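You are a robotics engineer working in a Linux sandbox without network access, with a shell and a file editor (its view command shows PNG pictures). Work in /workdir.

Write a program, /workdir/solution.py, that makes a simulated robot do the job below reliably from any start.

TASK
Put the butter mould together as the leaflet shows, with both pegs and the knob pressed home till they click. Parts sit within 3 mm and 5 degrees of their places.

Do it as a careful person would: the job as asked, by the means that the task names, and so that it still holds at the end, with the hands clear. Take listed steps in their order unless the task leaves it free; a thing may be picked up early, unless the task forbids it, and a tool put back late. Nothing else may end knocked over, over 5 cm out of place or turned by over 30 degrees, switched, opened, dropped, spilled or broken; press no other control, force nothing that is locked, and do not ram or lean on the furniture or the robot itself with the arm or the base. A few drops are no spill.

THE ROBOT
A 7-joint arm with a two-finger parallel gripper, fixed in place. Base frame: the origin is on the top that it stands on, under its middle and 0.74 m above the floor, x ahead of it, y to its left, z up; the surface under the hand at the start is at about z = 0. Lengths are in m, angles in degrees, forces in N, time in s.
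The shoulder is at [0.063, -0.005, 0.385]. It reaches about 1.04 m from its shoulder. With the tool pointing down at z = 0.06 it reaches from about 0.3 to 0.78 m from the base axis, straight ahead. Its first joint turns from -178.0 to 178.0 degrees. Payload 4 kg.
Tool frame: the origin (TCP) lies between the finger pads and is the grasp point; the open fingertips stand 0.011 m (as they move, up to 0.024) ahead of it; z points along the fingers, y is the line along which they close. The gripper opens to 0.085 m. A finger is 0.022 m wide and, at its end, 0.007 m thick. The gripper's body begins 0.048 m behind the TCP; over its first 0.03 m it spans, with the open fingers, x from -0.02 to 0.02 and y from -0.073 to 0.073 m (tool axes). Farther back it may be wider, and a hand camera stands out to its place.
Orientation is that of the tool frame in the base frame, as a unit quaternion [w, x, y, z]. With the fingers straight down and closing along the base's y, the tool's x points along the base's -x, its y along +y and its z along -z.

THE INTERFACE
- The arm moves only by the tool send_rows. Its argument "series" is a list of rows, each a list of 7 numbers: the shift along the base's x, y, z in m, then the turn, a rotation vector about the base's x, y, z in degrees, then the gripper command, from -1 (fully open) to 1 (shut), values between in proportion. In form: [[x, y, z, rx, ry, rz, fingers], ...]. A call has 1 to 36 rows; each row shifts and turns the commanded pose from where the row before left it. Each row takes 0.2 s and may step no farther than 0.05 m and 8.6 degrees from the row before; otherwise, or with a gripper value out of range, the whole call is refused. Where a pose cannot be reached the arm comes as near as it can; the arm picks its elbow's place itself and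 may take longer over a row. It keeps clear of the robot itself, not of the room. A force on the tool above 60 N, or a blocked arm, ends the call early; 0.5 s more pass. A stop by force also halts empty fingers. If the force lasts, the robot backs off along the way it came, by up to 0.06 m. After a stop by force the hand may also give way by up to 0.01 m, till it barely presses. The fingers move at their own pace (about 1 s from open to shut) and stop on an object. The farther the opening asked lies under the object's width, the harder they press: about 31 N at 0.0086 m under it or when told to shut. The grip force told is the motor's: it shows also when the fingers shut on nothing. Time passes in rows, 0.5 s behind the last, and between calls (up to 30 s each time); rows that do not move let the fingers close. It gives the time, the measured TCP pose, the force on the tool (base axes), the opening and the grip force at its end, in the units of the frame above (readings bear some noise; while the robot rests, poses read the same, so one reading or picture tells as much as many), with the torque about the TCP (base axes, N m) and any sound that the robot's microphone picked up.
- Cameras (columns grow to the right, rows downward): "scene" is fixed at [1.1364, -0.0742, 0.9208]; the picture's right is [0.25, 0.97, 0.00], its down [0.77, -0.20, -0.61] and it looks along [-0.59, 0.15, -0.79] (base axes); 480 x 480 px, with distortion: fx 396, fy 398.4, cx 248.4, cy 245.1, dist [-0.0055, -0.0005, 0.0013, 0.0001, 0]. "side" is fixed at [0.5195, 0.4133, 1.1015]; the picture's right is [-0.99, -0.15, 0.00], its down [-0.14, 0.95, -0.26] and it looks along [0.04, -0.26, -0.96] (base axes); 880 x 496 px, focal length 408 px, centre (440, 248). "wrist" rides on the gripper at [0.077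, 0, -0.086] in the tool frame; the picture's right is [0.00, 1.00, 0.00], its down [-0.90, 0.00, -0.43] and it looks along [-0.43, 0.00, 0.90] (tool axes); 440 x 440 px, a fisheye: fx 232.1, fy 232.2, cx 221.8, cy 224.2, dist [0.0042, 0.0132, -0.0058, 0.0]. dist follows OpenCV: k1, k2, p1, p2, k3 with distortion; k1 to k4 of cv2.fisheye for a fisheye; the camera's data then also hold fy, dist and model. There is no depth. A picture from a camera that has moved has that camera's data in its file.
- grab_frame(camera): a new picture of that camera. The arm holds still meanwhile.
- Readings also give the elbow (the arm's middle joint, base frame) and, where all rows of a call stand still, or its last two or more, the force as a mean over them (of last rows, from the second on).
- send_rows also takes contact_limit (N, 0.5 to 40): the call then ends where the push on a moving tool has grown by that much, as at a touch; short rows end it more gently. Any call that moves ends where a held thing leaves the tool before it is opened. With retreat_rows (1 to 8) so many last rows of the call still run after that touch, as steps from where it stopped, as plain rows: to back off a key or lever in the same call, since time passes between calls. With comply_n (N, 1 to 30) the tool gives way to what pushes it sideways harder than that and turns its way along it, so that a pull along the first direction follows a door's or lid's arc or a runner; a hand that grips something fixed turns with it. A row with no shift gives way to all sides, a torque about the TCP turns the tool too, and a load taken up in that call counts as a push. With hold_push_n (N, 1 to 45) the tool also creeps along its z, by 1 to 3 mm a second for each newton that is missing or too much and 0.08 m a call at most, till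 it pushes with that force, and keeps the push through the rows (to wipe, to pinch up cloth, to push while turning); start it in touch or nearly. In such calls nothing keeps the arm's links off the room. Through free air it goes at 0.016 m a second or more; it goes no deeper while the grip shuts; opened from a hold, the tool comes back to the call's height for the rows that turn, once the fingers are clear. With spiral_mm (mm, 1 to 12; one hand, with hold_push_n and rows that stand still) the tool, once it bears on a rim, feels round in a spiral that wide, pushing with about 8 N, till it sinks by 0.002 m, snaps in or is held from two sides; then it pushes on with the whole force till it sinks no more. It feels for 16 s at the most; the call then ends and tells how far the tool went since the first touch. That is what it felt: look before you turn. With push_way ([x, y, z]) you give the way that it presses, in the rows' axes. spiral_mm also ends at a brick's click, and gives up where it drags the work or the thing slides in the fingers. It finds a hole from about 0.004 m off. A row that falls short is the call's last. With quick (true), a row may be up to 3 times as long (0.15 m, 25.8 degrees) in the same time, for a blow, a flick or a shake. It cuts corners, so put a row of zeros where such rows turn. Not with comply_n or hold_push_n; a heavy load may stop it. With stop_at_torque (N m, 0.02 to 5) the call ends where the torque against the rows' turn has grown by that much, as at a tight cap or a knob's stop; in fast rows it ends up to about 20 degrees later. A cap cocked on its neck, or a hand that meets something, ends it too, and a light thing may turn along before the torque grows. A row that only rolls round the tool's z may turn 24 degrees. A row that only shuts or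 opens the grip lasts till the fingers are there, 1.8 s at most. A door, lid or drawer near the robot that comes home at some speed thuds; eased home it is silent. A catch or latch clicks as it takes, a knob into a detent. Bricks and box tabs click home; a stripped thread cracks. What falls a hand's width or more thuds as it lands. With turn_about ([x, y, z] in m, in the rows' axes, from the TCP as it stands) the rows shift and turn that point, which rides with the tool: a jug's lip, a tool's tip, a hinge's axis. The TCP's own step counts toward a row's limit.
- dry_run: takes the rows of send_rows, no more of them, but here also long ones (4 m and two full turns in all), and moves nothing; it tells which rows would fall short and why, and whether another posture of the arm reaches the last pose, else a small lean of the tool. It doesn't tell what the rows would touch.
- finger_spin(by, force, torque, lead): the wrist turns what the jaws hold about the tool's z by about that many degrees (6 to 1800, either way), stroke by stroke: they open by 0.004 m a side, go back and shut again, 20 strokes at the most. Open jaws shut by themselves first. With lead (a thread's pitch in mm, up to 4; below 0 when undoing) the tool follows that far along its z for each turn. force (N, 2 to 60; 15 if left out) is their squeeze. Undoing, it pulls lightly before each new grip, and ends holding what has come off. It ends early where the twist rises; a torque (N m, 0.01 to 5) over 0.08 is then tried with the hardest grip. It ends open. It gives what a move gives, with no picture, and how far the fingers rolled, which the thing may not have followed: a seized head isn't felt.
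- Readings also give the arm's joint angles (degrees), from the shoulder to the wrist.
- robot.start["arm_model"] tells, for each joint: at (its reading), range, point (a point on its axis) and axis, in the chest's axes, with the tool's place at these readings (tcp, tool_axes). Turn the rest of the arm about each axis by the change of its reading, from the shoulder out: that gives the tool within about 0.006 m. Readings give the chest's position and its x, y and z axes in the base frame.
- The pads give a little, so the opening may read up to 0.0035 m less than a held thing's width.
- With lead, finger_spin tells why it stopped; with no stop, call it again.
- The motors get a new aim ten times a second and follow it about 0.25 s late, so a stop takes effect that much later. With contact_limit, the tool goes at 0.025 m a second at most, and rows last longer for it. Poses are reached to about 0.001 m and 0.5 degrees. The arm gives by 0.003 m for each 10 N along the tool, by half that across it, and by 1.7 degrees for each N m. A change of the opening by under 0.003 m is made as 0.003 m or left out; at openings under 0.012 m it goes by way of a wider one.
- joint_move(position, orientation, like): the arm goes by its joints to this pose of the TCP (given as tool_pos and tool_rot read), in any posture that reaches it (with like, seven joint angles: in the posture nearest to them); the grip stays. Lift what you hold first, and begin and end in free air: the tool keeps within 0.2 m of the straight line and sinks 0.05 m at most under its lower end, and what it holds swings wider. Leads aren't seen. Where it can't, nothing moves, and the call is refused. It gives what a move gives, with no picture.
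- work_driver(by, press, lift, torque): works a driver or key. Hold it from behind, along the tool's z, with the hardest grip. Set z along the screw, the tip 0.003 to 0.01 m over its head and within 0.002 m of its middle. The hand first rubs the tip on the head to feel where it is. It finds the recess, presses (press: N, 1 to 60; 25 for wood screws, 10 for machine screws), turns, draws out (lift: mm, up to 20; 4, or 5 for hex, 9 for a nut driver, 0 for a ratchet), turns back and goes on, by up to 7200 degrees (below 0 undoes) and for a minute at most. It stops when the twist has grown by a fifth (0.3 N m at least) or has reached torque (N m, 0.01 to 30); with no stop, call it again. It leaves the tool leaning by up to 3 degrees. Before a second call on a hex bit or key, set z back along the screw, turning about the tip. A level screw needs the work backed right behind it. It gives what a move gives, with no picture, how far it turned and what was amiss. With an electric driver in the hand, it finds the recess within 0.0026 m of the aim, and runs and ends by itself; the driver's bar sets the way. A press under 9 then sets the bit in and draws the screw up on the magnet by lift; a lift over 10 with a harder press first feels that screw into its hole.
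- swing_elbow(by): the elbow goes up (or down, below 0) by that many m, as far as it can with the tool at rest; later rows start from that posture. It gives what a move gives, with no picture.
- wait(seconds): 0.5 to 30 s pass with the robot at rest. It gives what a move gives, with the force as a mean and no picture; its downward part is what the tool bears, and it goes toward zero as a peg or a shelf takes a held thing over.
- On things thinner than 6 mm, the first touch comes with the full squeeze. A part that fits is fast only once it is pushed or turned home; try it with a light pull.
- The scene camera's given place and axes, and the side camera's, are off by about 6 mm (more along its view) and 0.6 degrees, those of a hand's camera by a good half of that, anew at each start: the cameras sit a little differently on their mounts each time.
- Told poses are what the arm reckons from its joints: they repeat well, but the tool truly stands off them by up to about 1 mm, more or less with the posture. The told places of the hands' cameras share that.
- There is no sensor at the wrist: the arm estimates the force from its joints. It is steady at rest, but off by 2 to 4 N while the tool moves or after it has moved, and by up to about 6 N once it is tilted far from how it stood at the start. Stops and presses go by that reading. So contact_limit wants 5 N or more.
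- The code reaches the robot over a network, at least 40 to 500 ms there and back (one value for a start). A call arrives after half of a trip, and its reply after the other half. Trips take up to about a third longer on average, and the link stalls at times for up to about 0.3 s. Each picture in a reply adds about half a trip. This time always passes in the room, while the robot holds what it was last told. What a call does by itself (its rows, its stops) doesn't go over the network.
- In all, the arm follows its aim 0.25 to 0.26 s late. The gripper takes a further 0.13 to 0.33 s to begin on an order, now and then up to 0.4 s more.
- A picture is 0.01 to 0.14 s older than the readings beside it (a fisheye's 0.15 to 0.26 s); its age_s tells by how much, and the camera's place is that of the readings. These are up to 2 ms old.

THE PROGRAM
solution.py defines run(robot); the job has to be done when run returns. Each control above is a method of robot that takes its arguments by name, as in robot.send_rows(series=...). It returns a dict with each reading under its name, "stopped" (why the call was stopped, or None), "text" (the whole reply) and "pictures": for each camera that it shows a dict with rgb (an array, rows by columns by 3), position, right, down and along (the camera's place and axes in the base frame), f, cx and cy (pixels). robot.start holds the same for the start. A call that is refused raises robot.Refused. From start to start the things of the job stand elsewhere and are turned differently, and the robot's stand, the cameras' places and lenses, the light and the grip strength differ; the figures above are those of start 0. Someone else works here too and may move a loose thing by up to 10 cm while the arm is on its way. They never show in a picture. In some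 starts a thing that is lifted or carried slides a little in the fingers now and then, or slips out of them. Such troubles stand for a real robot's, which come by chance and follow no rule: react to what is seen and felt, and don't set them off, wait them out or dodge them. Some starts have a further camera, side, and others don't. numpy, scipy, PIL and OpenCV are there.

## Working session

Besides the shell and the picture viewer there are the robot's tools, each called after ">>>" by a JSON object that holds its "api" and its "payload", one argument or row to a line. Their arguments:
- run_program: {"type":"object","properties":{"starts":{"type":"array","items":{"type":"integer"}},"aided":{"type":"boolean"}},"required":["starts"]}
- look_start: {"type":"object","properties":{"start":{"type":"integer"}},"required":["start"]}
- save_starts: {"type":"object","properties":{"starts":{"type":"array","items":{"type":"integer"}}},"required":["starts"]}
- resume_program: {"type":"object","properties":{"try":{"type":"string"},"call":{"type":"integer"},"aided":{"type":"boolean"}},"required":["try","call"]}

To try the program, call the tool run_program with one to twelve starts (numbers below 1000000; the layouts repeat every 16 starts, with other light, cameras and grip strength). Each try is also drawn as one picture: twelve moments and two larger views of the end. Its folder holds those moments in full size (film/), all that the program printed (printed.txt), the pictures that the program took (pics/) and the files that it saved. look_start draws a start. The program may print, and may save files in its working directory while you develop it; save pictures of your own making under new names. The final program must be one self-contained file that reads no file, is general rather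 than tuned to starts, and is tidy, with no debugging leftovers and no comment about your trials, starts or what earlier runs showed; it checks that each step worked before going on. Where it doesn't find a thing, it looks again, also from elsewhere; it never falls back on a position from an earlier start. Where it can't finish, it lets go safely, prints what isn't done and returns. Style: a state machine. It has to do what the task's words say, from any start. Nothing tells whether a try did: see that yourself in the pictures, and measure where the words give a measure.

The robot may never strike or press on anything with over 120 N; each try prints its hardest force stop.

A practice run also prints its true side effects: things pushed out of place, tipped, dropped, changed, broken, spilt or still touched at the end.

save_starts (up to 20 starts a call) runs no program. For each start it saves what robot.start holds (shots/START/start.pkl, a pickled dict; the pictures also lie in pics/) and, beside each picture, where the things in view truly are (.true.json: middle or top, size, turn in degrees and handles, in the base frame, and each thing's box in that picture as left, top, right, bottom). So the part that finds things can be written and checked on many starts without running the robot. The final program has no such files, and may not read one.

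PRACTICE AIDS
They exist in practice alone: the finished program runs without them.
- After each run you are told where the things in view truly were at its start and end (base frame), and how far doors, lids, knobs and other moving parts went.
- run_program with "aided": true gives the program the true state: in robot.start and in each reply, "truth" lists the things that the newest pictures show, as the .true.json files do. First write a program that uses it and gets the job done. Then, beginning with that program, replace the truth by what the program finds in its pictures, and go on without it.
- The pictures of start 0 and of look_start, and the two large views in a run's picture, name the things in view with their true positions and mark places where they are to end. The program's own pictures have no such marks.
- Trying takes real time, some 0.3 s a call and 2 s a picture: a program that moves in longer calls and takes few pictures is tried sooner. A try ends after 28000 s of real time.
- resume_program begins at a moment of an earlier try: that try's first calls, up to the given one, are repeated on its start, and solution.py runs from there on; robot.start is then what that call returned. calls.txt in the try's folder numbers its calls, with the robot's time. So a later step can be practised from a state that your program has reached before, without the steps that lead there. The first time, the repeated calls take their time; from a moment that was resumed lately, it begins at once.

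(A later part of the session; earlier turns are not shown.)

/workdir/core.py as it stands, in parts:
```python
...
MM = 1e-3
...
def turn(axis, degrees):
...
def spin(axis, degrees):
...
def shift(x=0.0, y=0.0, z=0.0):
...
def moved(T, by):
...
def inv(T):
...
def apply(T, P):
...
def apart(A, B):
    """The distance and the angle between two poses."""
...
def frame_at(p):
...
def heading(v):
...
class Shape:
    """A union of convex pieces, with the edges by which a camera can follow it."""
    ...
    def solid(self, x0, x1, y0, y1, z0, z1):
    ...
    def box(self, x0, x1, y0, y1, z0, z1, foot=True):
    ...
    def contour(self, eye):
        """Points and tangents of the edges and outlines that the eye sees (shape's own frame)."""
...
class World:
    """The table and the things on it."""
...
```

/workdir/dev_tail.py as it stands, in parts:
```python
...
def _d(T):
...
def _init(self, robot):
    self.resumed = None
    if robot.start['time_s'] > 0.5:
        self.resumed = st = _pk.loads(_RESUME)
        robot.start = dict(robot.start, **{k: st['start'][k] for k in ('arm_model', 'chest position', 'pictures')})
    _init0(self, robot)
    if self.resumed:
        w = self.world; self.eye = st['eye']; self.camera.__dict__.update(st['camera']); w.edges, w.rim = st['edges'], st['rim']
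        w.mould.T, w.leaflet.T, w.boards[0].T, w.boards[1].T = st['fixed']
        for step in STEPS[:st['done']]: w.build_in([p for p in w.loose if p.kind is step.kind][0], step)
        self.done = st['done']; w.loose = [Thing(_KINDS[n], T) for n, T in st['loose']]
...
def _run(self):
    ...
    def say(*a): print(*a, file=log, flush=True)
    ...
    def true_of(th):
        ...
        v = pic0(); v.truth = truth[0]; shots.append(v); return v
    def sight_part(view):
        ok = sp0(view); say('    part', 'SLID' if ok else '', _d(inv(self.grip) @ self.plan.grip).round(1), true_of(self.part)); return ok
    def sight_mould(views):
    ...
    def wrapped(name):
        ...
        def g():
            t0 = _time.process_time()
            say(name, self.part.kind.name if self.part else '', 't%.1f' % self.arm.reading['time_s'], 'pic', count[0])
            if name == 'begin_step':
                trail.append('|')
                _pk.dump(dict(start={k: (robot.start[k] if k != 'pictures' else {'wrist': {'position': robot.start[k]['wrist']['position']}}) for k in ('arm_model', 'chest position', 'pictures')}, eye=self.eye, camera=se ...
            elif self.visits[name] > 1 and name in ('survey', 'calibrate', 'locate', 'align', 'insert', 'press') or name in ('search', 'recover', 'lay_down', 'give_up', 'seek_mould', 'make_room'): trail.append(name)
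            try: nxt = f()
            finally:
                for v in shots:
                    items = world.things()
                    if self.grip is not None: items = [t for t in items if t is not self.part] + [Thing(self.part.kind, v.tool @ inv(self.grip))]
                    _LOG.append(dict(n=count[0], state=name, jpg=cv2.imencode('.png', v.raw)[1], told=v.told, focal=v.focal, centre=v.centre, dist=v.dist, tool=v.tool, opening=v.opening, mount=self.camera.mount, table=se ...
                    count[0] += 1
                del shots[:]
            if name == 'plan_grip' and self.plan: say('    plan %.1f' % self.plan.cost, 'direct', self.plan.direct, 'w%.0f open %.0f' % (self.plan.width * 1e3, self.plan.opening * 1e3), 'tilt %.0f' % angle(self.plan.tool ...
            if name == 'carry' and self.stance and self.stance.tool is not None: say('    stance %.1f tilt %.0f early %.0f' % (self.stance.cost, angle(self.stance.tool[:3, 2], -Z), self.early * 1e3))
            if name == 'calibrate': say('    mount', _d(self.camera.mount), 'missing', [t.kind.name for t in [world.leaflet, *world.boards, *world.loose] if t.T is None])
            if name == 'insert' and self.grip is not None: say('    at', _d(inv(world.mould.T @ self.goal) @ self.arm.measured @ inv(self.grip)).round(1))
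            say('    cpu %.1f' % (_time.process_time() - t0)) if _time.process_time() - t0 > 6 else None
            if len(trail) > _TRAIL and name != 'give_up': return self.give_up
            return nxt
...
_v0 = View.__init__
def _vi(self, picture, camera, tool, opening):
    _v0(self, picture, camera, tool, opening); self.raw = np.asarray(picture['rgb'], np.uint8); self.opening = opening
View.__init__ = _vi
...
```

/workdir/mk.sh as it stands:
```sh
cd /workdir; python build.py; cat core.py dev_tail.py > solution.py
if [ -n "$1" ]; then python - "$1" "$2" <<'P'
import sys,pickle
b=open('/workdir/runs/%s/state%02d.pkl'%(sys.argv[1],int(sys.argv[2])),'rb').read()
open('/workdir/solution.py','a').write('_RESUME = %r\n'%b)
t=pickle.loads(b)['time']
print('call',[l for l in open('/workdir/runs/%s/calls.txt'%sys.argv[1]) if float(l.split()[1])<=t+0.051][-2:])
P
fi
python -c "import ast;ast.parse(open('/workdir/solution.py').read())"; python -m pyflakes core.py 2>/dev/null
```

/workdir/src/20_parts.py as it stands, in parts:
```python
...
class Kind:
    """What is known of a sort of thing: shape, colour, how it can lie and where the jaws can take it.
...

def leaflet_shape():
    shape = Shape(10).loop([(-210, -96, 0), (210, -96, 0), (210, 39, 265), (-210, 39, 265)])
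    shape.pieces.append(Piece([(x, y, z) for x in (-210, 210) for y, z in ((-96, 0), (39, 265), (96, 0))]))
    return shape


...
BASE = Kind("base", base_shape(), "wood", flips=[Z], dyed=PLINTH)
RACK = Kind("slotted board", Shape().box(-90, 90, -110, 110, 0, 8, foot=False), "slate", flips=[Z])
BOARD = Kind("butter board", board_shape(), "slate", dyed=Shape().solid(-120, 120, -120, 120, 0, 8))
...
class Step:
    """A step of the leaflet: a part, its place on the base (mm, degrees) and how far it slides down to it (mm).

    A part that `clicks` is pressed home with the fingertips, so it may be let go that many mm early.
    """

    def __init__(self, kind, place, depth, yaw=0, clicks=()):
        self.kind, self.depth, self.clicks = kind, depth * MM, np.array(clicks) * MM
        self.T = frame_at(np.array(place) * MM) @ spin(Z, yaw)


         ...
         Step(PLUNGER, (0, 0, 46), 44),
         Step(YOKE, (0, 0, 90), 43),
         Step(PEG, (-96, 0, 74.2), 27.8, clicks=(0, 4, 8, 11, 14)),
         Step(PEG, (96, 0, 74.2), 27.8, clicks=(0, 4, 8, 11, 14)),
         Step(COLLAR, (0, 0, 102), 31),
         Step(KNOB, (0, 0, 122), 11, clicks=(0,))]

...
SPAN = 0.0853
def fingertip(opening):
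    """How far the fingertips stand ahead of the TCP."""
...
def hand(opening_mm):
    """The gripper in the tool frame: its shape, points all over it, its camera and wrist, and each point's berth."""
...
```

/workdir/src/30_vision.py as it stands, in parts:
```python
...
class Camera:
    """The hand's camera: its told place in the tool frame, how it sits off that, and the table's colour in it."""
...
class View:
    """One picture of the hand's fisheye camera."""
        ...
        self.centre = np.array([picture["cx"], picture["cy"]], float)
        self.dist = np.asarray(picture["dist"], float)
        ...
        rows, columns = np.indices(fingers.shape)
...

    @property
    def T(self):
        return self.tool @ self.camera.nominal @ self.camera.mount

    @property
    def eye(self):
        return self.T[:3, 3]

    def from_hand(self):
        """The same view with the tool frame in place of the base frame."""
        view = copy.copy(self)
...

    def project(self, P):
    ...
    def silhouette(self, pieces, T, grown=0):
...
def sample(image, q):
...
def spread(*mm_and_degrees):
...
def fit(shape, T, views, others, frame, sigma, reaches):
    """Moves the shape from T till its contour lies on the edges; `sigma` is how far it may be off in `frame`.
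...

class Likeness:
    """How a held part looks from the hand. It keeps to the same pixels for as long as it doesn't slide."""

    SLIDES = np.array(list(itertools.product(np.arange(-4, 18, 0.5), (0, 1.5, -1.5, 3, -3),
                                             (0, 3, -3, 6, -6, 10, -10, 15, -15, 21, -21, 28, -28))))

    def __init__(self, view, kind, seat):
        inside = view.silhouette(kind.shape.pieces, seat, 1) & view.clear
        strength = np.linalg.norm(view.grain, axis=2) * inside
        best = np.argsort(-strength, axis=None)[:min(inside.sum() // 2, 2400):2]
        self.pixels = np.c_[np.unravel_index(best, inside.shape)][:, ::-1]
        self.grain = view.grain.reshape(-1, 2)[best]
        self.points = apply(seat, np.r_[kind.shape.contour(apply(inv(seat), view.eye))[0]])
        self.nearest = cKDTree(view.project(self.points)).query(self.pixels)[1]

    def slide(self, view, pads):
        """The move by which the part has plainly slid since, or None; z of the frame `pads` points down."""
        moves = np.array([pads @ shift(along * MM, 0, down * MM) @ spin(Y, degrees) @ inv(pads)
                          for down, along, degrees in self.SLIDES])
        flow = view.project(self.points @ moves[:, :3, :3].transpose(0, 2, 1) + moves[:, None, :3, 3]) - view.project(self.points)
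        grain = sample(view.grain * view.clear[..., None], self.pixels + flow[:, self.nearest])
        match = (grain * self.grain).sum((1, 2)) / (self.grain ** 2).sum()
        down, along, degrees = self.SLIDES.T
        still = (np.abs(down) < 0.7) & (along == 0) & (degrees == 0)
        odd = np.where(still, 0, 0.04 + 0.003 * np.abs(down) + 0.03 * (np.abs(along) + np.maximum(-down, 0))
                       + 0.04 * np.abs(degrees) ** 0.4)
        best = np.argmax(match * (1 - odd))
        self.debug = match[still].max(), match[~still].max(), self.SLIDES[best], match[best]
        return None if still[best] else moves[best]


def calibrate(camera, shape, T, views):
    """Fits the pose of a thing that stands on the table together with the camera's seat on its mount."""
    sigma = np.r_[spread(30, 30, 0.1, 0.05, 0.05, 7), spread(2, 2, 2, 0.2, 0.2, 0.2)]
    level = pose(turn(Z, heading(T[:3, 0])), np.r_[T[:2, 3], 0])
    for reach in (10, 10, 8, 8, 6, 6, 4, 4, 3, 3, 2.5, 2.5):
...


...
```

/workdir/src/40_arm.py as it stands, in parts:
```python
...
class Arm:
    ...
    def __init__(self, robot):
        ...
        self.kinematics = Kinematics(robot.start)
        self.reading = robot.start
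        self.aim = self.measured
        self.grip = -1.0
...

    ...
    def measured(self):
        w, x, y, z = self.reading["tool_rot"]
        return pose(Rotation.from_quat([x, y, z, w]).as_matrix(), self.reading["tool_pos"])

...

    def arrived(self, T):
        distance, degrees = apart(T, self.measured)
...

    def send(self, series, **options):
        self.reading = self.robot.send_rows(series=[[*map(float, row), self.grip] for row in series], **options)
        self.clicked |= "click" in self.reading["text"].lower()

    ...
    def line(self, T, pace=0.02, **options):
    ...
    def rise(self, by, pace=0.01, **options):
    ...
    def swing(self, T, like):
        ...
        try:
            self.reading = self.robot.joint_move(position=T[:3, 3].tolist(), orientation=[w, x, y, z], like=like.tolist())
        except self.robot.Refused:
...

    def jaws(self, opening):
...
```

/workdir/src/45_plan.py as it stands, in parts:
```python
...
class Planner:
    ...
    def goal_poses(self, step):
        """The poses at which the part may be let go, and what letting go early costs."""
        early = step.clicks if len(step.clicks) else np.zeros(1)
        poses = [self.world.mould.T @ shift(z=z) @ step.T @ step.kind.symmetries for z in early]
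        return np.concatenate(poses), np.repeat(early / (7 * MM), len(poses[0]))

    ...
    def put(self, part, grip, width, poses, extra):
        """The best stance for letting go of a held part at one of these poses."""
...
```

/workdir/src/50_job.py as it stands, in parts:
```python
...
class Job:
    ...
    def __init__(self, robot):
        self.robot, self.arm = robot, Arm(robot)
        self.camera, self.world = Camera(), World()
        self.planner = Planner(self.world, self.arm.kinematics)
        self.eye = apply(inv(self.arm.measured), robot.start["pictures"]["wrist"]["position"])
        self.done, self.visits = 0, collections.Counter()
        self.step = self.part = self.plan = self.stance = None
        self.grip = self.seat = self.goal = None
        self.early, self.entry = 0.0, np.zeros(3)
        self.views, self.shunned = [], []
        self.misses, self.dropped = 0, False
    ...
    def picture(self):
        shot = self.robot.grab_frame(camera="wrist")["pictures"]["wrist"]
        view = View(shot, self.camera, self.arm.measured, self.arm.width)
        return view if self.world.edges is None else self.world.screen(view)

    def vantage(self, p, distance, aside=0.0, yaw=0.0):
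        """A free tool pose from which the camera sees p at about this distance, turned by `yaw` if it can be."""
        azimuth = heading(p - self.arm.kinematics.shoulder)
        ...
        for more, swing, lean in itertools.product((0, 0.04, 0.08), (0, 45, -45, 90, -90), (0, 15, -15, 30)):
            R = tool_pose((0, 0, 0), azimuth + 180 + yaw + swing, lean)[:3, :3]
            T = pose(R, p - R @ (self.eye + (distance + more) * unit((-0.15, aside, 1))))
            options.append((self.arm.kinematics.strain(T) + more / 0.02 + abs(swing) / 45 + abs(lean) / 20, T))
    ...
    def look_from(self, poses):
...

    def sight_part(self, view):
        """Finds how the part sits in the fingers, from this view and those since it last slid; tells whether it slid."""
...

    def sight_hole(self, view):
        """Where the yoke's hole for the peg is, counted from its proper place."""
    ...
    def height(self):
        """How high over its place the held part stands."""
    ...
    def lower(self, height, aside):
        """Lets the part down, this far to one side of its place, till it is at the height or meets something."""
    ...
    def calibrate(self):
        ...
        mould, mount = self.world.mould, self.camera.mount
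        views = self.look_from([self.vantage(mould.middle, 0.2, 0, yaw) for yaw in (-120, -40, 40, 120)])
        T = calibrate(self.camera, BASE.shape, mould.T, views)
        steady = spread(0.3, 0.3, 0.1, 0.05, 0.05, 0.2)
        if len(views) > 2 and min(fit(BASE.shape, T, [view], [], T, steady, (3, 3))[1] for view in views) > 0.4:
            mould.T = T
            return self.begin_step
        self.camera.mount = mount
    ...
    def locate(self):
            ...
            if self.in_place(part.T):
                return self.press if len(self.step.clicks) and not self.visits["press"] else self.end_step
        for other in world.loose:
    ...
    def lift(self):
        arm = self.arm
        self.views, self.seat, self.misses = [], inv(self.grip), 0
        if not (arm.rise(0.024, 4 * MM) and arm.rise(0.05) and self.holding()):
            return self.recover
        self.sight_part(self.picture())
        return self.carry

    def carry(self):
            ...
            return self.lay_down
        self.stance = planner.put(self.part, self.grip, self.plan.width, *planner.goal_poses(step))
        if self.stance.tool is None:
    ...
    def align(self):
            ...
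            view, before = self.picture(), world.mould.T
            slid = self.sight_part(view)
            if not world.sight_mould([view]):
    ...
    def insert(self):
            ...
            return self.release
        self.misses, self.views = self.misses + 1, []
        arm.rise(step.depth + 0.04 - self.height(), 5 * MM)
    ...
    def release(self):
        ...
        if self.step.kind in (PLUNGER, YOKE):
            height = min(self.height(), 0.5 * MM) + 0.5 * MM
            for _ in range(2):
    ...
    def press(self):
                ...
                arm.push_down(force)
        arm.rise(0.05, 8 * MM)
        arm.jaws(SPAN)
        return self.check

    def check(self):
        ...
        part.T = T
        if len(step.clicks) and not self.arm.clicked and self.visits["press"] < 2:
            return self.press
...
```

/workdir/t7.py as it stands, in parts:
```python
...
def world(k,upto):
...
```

View /workdir/v/a.jpg

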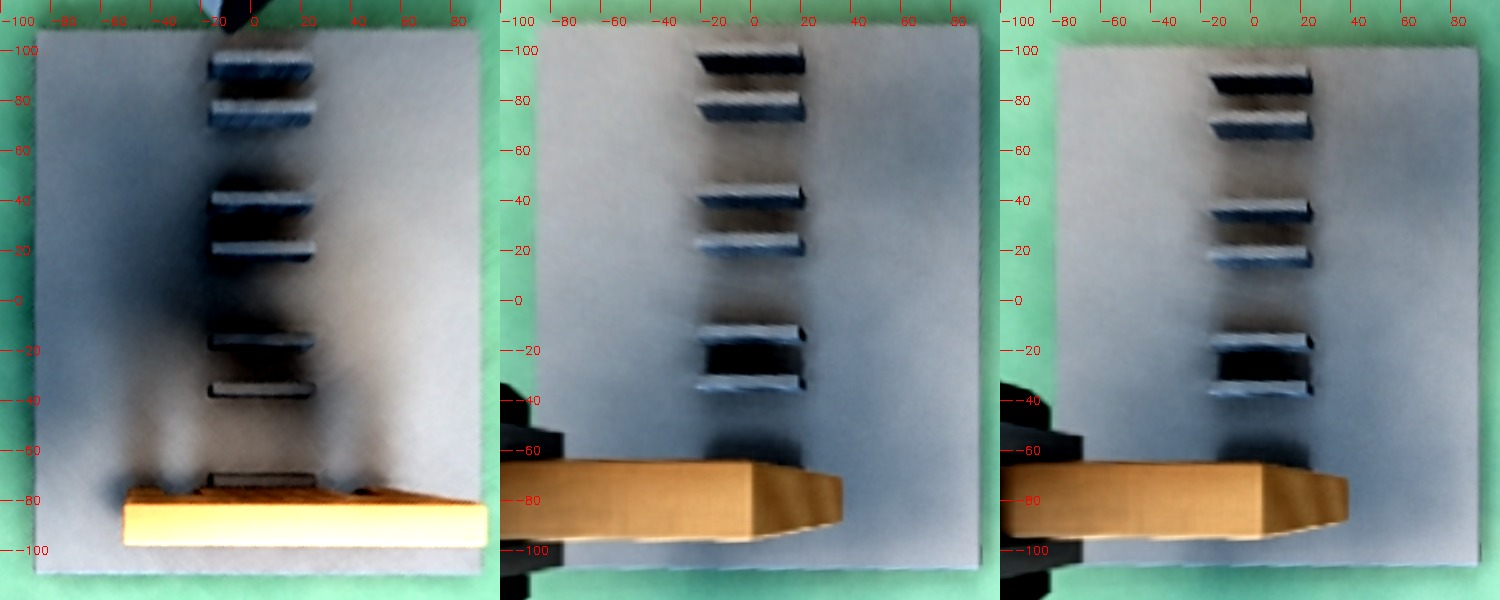

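```bash
cd /workdir; python - <<'E'
def edit(f,*pairs):
    s=open(f).read()
    for a,b in pairs:
        assert a in s,(f,a)
        s=s.replace(a,b)
    open(f,'w').write(s)
def cut(f,a,b,new):
    s=open(f).read(); i=s.index(a); j=s.index(b,i); open(f,'w').write(s[:i]+new+s[j:])
open('ed.py','w').write('''def edit(f,*pairs):
    s=open(f).read()
    for a,b in pairs:
        assert a in s,(f,a)
        s=s.replace(a,b)
    open(f,'w').write(s)
def cut(f,a,b,new):
    s=open(f).read(); i=s.index(a); j=s.index(b,i); open(f,'w').write(s[:i]+new+s[j:])
''')
edit('src/20_parts.py',
('def leaflet_shape():','''def rack_shape():
    shape = Shape().box(-90, 90, -110, 110, 0, 8, foot=False)
    for slot, side in itertools.product((-81, -27, 27, 81), (-9.5, 9.5)):
        shape.solid(-21, 21, slot + side - 2, slot + side + 2, 8, 18)
    return shape


def leaflet_shape():'''),
('''RACK = Kind("slotted board", Shape().box(-90, 90, -110, 110, 0, 8, foot=False), "slate", flips=[Z])''',
 '''RACK = Kind("slotted board", rack_shape(), "slate", flips=[Z], dyed=Shape().solid(-90, 90, -110, 110, 0, 8))'''),
('''    A part that `clicks` is pressed home with the fingertips, so it may be let go that many mm early.
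    """

    def __init__(self, kind, place, depth, yaw=0, clicks=()):
        self.kind, self.depth, self.clicks = kind, depth * MM, np.array(clicks) * MM
''','''    It may be let go any of `early` mm short of its place. A part that `clicks` is then pressed home.
    """

    def __init__(self, kind, place, depth, yaw=0, early=(0,), clicks=False):
        self.kind, self.depth, self.early, self.clicks = kind, depth * MM, np.array(early) * MM, clicks
'''),
('(0, 0, 90), 43)','(0, 0, 90), 43, early=(0, 5))'),
('clicks=(0, 4, 8, 11, 14))','early=(0, 4, 8, 11, 14), clicks=True)'),
('clicks=(0,))','clicks=True)'))
cut('src/30_vision.py','class Likeness:','def calibrate(','''class Likeness:
    """How a held part looks from the hand. It keeps to the same pixels for as long as it doesn't slide."""

    def __init__(self, view, kind, seat):
        self.down, view = view.down, view.from_hand()
        inside = view.silhouette(kind.shape.pieces, seat, 1) & view.clear
        strength = np.linalg.norm(view.grain, axis=2) * inside
        best = np.argsort(-strength, axis=None)[:min(inside.sum() // 2, 2400) + 1:2]
        self.pixels = np.c_[np.unravel_index(best, inside.shape)][:, ::-1]
        self.grain = view.grain.reshape(-1, 2)[best]
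        self.points = apply(seat, kind.shape.contour(apply(inv(seat), view.eye))[0])
        self.nearest = cKDTree(view.project(self.points)).query(self.pixels)[1]

    def slide(self, view, pads):
        """The move (tool frame) by which the part has plainly slid between the pads, or None."""
        downward = np.linspace(self.down, view.down, 1 + int(abs(self.down - view.down) / 20 + 0.7))
        ways = [(way, 0.0) for way in downward] + [(view.down + off, 0.02) for off in (-90, -35, 35, 90, 180)]
        swings = (0, 3, -3, 6, -6, 10, -10, 15, -15, 21, -21, 28, -28)
        moves, odds = [], []
        for (way, toll), mm, degrees in itertools.product(ways, np.arange(0, 16, 0.5), swings):
            if toll * mm < 0.13:
                moves.append(frame_at(pads + mm * MM * turn(Y, way)[:, 2]) @ spin(Y, degrees) @ frame_at(-pads))
                odds.append(0 if mm < 0.7 and not degrees else 0.07 + (0.003 + toll) * mm + 0.04 * abs(degrees) ** 0.4)
        view, moves = view.from_hand(), np.array(moves)
        flow = view.project(np.einsum("mij,pj->mpi", moves[:, :3, :3], self.points) + moves[:, None, :3, 3])
        flow -= view.project(self.points)
        grain = sample(view.grain * view.clear[..., None], self.pixels + flow[:, self.nearest])
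        best = np.argmax((grain * self.grain).sum((1, 2)) * (1 - np.array(odds)))
        return moves[best] if odds[best] else None


''')
edit('src/30_vision.py',
('''    def from_hand(self):''','''    @property
    def down(self):
        """How far down lies from the fingers' way, in degrees about the line along which they close."""
        return heading((-self.tool[2, 2], -self.tool[2, 0]))

    def from_hand(self):'''),
('''def calibrate(camera, shape, T, views):
    """Fits the pose of a thing that stands on the table together with the camera's seat on its mount."""
    sigma = np.r_[spread(30, 30, 0.1, 0.05, 0.05, 7), spread(2, 2, 2, 0.2, 0.2, 0.2)]
''','''def calibrate(camera, shape, T, views, height=0.1):
    """Fits the camera's seat on its mount together with the pose of a thing that stands within `height` mm of z = 0."""
    sigma = np.r_[spread(30, 30, height, 0.05, 0.05, 7), spread(2, 2, 2, 0.2, 0.2, 0.2)]
'''))
edit('src/40_arm.py',
('''        self.reading = robot.start
        self.aim''','''        self.reading, self.datum = robot.start, 0.0
        self.aim'''),
('as_matrix(), self.reading["tool_pos"])','as_matrix(), self.reading["tool_pos"] - self.datum * Z)'),
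('''    def arrived(self, T):''','''    def set_datum(self, height):
        """Counts heights from this one on."""
        self.datum, self.aim = self.datum + height, moved(self.aim, -height * Z)

    def arrived(self, T):'''),
('''"click" in self.reading["text"].lower()''','''any(sound in self.reading["text"] for sound in ("snap", "click"))'''),
('''            self.reading = self.robot.joint_move(position=T[:3, 3].tolist(), orientation=[w, x, y, z], like=like.tolist())''',
'''            self.reading = self.robot.joint_move(position=(T[:3, 3] + self.datum * Z).tolist(), orientation=[w, x, y, z],
                                                 like=like.tolist())'''))
edit('src/45_plan.py',
('''        early = step.clicks if len(step.clicks) else np.zeros(1)
        poses = [self.world.mould.T @ shift(z=z) @ step.T @ step.kind.symmetries for z in early]
        return np.concatenate(poses), np.repeat(early / (7 * MM), len(poses[0]))''',
'''        poses = [self.world.mould.T @ shift(z=z) @ step.T @ step.kind.symmetries for z in step.early]
        return np.concatenate(poses), np.repeat(step.early / (7 * MM), len(poses[0]))'''))
J='src/50_job.py'
edit(J,
('''        self.camera, self.world = Camera(), World()''','''        self.camera, self.world = Camera(robot.start["pictures"]["wrist"], self.arm.measured), World()'''),
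('''        self.eye = apply(inv(self.arm.measured), robot.start["pictures"]["wrist"]["position"])
''',''),
('self.grip = self.seat = self.goal = None','self.grip = self.likeness = self.goal = None'),
('self.views, self.shunned = [], []','self.shunned = []'),
('View(shot, self.camera, self.arm.measured, self.arm.width)','View(shot, self.camera, self.arm.measured[:3, 3], self.arm.width)'),
('def vantage(self, p, distance, aside=0.0, yaw=0.0):','def vantage(self, p, distance, aside=0.0, yaw=0.0, pitch=0.0):'),
('turned by `yaw` if it can be."""','turned so if it can be."""'),
('azimuth + 180 + yaw + swing, lean)','azimuth + 180 + yaw + swing, pitch + lean)'),
('(self.eye + (distance','(self.camera.nominal[:3, 3] + (distance'),
('''        views = self.look_from([self.vantage(mould.middle, 0.2, 0, yaw) for yaw in (-120, -40, 40, 120)])
        T = calibrate(self.camera, BASE.shape, mould.T, views)''',
'''        views = self.look_from([self.vantage(mould.middle, 0.2, 0, yaw, pitch)
                                for yaw, pitch in ((-120, 0), (-80, 35), (-20, -30), (20, 0), (80, 35), (120, 0))])
        T = calibrate(self.camera, BASE.shape, mould.T, views, height=0.7)'''),
('''            mould.T = T
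            return self.begin_step''','''            self.arm.set_datum(T[2, 3])
            mould.T = moved(T, -T[2, 3] * Z)
            return self.begin_step'''),
('len(self.step.clicks)','self.step.clicks'),('len(step.clicks)','step.clicks'),
('''        self.views, self.seat, self.misses = [], inv(self.grip), 0
''','''        self.likeness, self.misses = Likeness(self.picture(), self.part.kind, inv(self.grip)), 0
'''),
('''        self.sight_part(self.picture())
        return self.carry''','''        self.sight_part(self.picture(), doubt=3 if self.dropped else 1)
        return self.carry'''),
('''        self.stance = planner.put(self.part, self.grip, self.plan.width, *planner.goal_poses(step))''',
'''        poses, costs = planner.goal_poses(step)
        costs = costs + [apart(T, self.part.T)[1] / 500 for T in poses]
        self.stance = planner.put(self.part, self.grip, self.plan.width, poses, costs)'''),
('slid = self.sight_part(view)','slid = self.sight_part(view, doubt=3 if self.misses and above > 0.02 else 0)'),
('self.misses, self.views = self.misses + 1, []','self.misses += 1'),
('height = min(self.height(), 0.5 * MM) + 0.5 * MM','height = max(min(self.height(), 0.5 * MM) + 0.5 * MM, self.early)'),
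('''        arm.rise(0.05, 8 * MM)
        arm.jaws(SPAN)
        return self.check''','''        for height in (0.03, 0.05):
            arm.line(moved(tool, height * Z), 8 * MM)
        arm.jaws(SPAN)
        return self.check'''))
cut(J,'    def sight_part(','    def sight_hole(','''    def sight_part(self, view, doubt):
        """Follows the part's slides in the fingers and tells whether it slid; with `doubt` its seat is fitted anew."""
        kind, seat = self.part.kind, inv(self.grip)
        pads = (fingertip(self.plan.width) - 8 * MM) * Z
        slide = self.likeness.slide(view, pads)
        if slide is not None:
            seat = slide @ seat
            self.likeness = Likeness(view, kind, seat)
        if doubt:
            leeway = spread(0.25 * doubt, 0.15, 0.15 * doubt, 0.15, 0.2 * doubt, 0.3)
            seat = fit(kind.shape, seat, [view.from_hand()], [], frame_at(pads), leeway, (3 + doubt / 2, 3, 2.5, 2.5))[0]
        self.grip, self.part.T = inv(seat), self.arm.measured @ seat
        return slide is not None

''')
edit('dev_tail.py',
("self.eye = st['eye']; ","self.arm.set_datum(st['datum']); "),("eye=self.eye,","datum=self.arm.datum,"),
("{'wrist': {'position': robot.start[k]['wrist']['position']}}","{'wrist': {q: robot.start[k]['wrist'][q] for q in ('position', 'right', 'down', 'along')}}"),
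("def sight_part(view):\n        ok = sp0(view); say(","def sight_part(view, doubt):\n        ok = sp0(view, doubt); (ok or doubt or self.visits['align'] < 0) and say("),
("told=v.told,","nominal=self.camera.nominal,"),
("say('    mount', _d(self.camera.mount),","say('    mount', _d(self.camera.mount), 'datum %.2f' % (self.arm.datum * 1e3),"),
("def _vi(self, picture, camera, tool, opening):\n    _v0(self, picture, camera, tool, opening)","def _vi(self, picture, camera, tcp, opening):\n    _v0(self, picture, camera, tcp, opening)"),
("            if name == 'insert' and self.grip is not None:","            if name == 'align' and self.grip is not None: say('    held', true_of(self.part))\n            if name == 'insert' and self.grip is not None:"))
E
sh mk.sh; cat t6.py | head -30
```

```text
from dev import *
import time,sys
np.set_printoptions(precision=3,suppress=True,linewidth=200)
S=surveys()
for kd in (BLOCK,LONG_SIDE,SHORT_END,PLUNGER,YOKE,PEG,COLLAR,KNOB):
    t0=time.time(); g=grips(kd); print(kd.name,len(g[0]),onward_costs(kd),'%.1fs'%(time.time()-t0))
for k in map(int,sys.argv[1:]):
    Ts,edges,mount=pickle.load(open('v/world%d.pkl'%k,'rb'))
    W=World(); W.edges=edges
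    for th,T in zip([W.leaflet,W.mould]+W.boards+W.loose,Ts):
        th.T=T
        if T is not None and th.kind.holds: th.T=W.levelled(th.kind,T,[],[th])
    P=Planner(W,Kinematics(S[k][0])); out=[]
    for st in STEPS:
        part=min((p for p in W.loose if p.kind is st.kind),key=lambda p:np.inf if p.T is None else np.linalg.norm(p.middle[:2]))
        t0=time.time()
        pl=P.fetch(part,st) if part.T is not None else None
        out.append('%s:'%st.kind.name[:3]+('%.1f/%d%s%s'%(pl.cost,angle(pl.tool[:3,2],-Z),'' if pl.direct else 'R','' if pl.opening-pl.width>.009 else 'n') if pl else 'NONE' if part.T is not None else '?')+'(%.0fs)'%(time.time()-t0))
        W.loose.remove(part)
        W.mould.kind=Kind("mould",copy.deepcopy(W.mould.kind.shape).add(st.kind.shape,st.T),"wood",flips=[Z])
    print(k,' '.join(out),flush=True)
```

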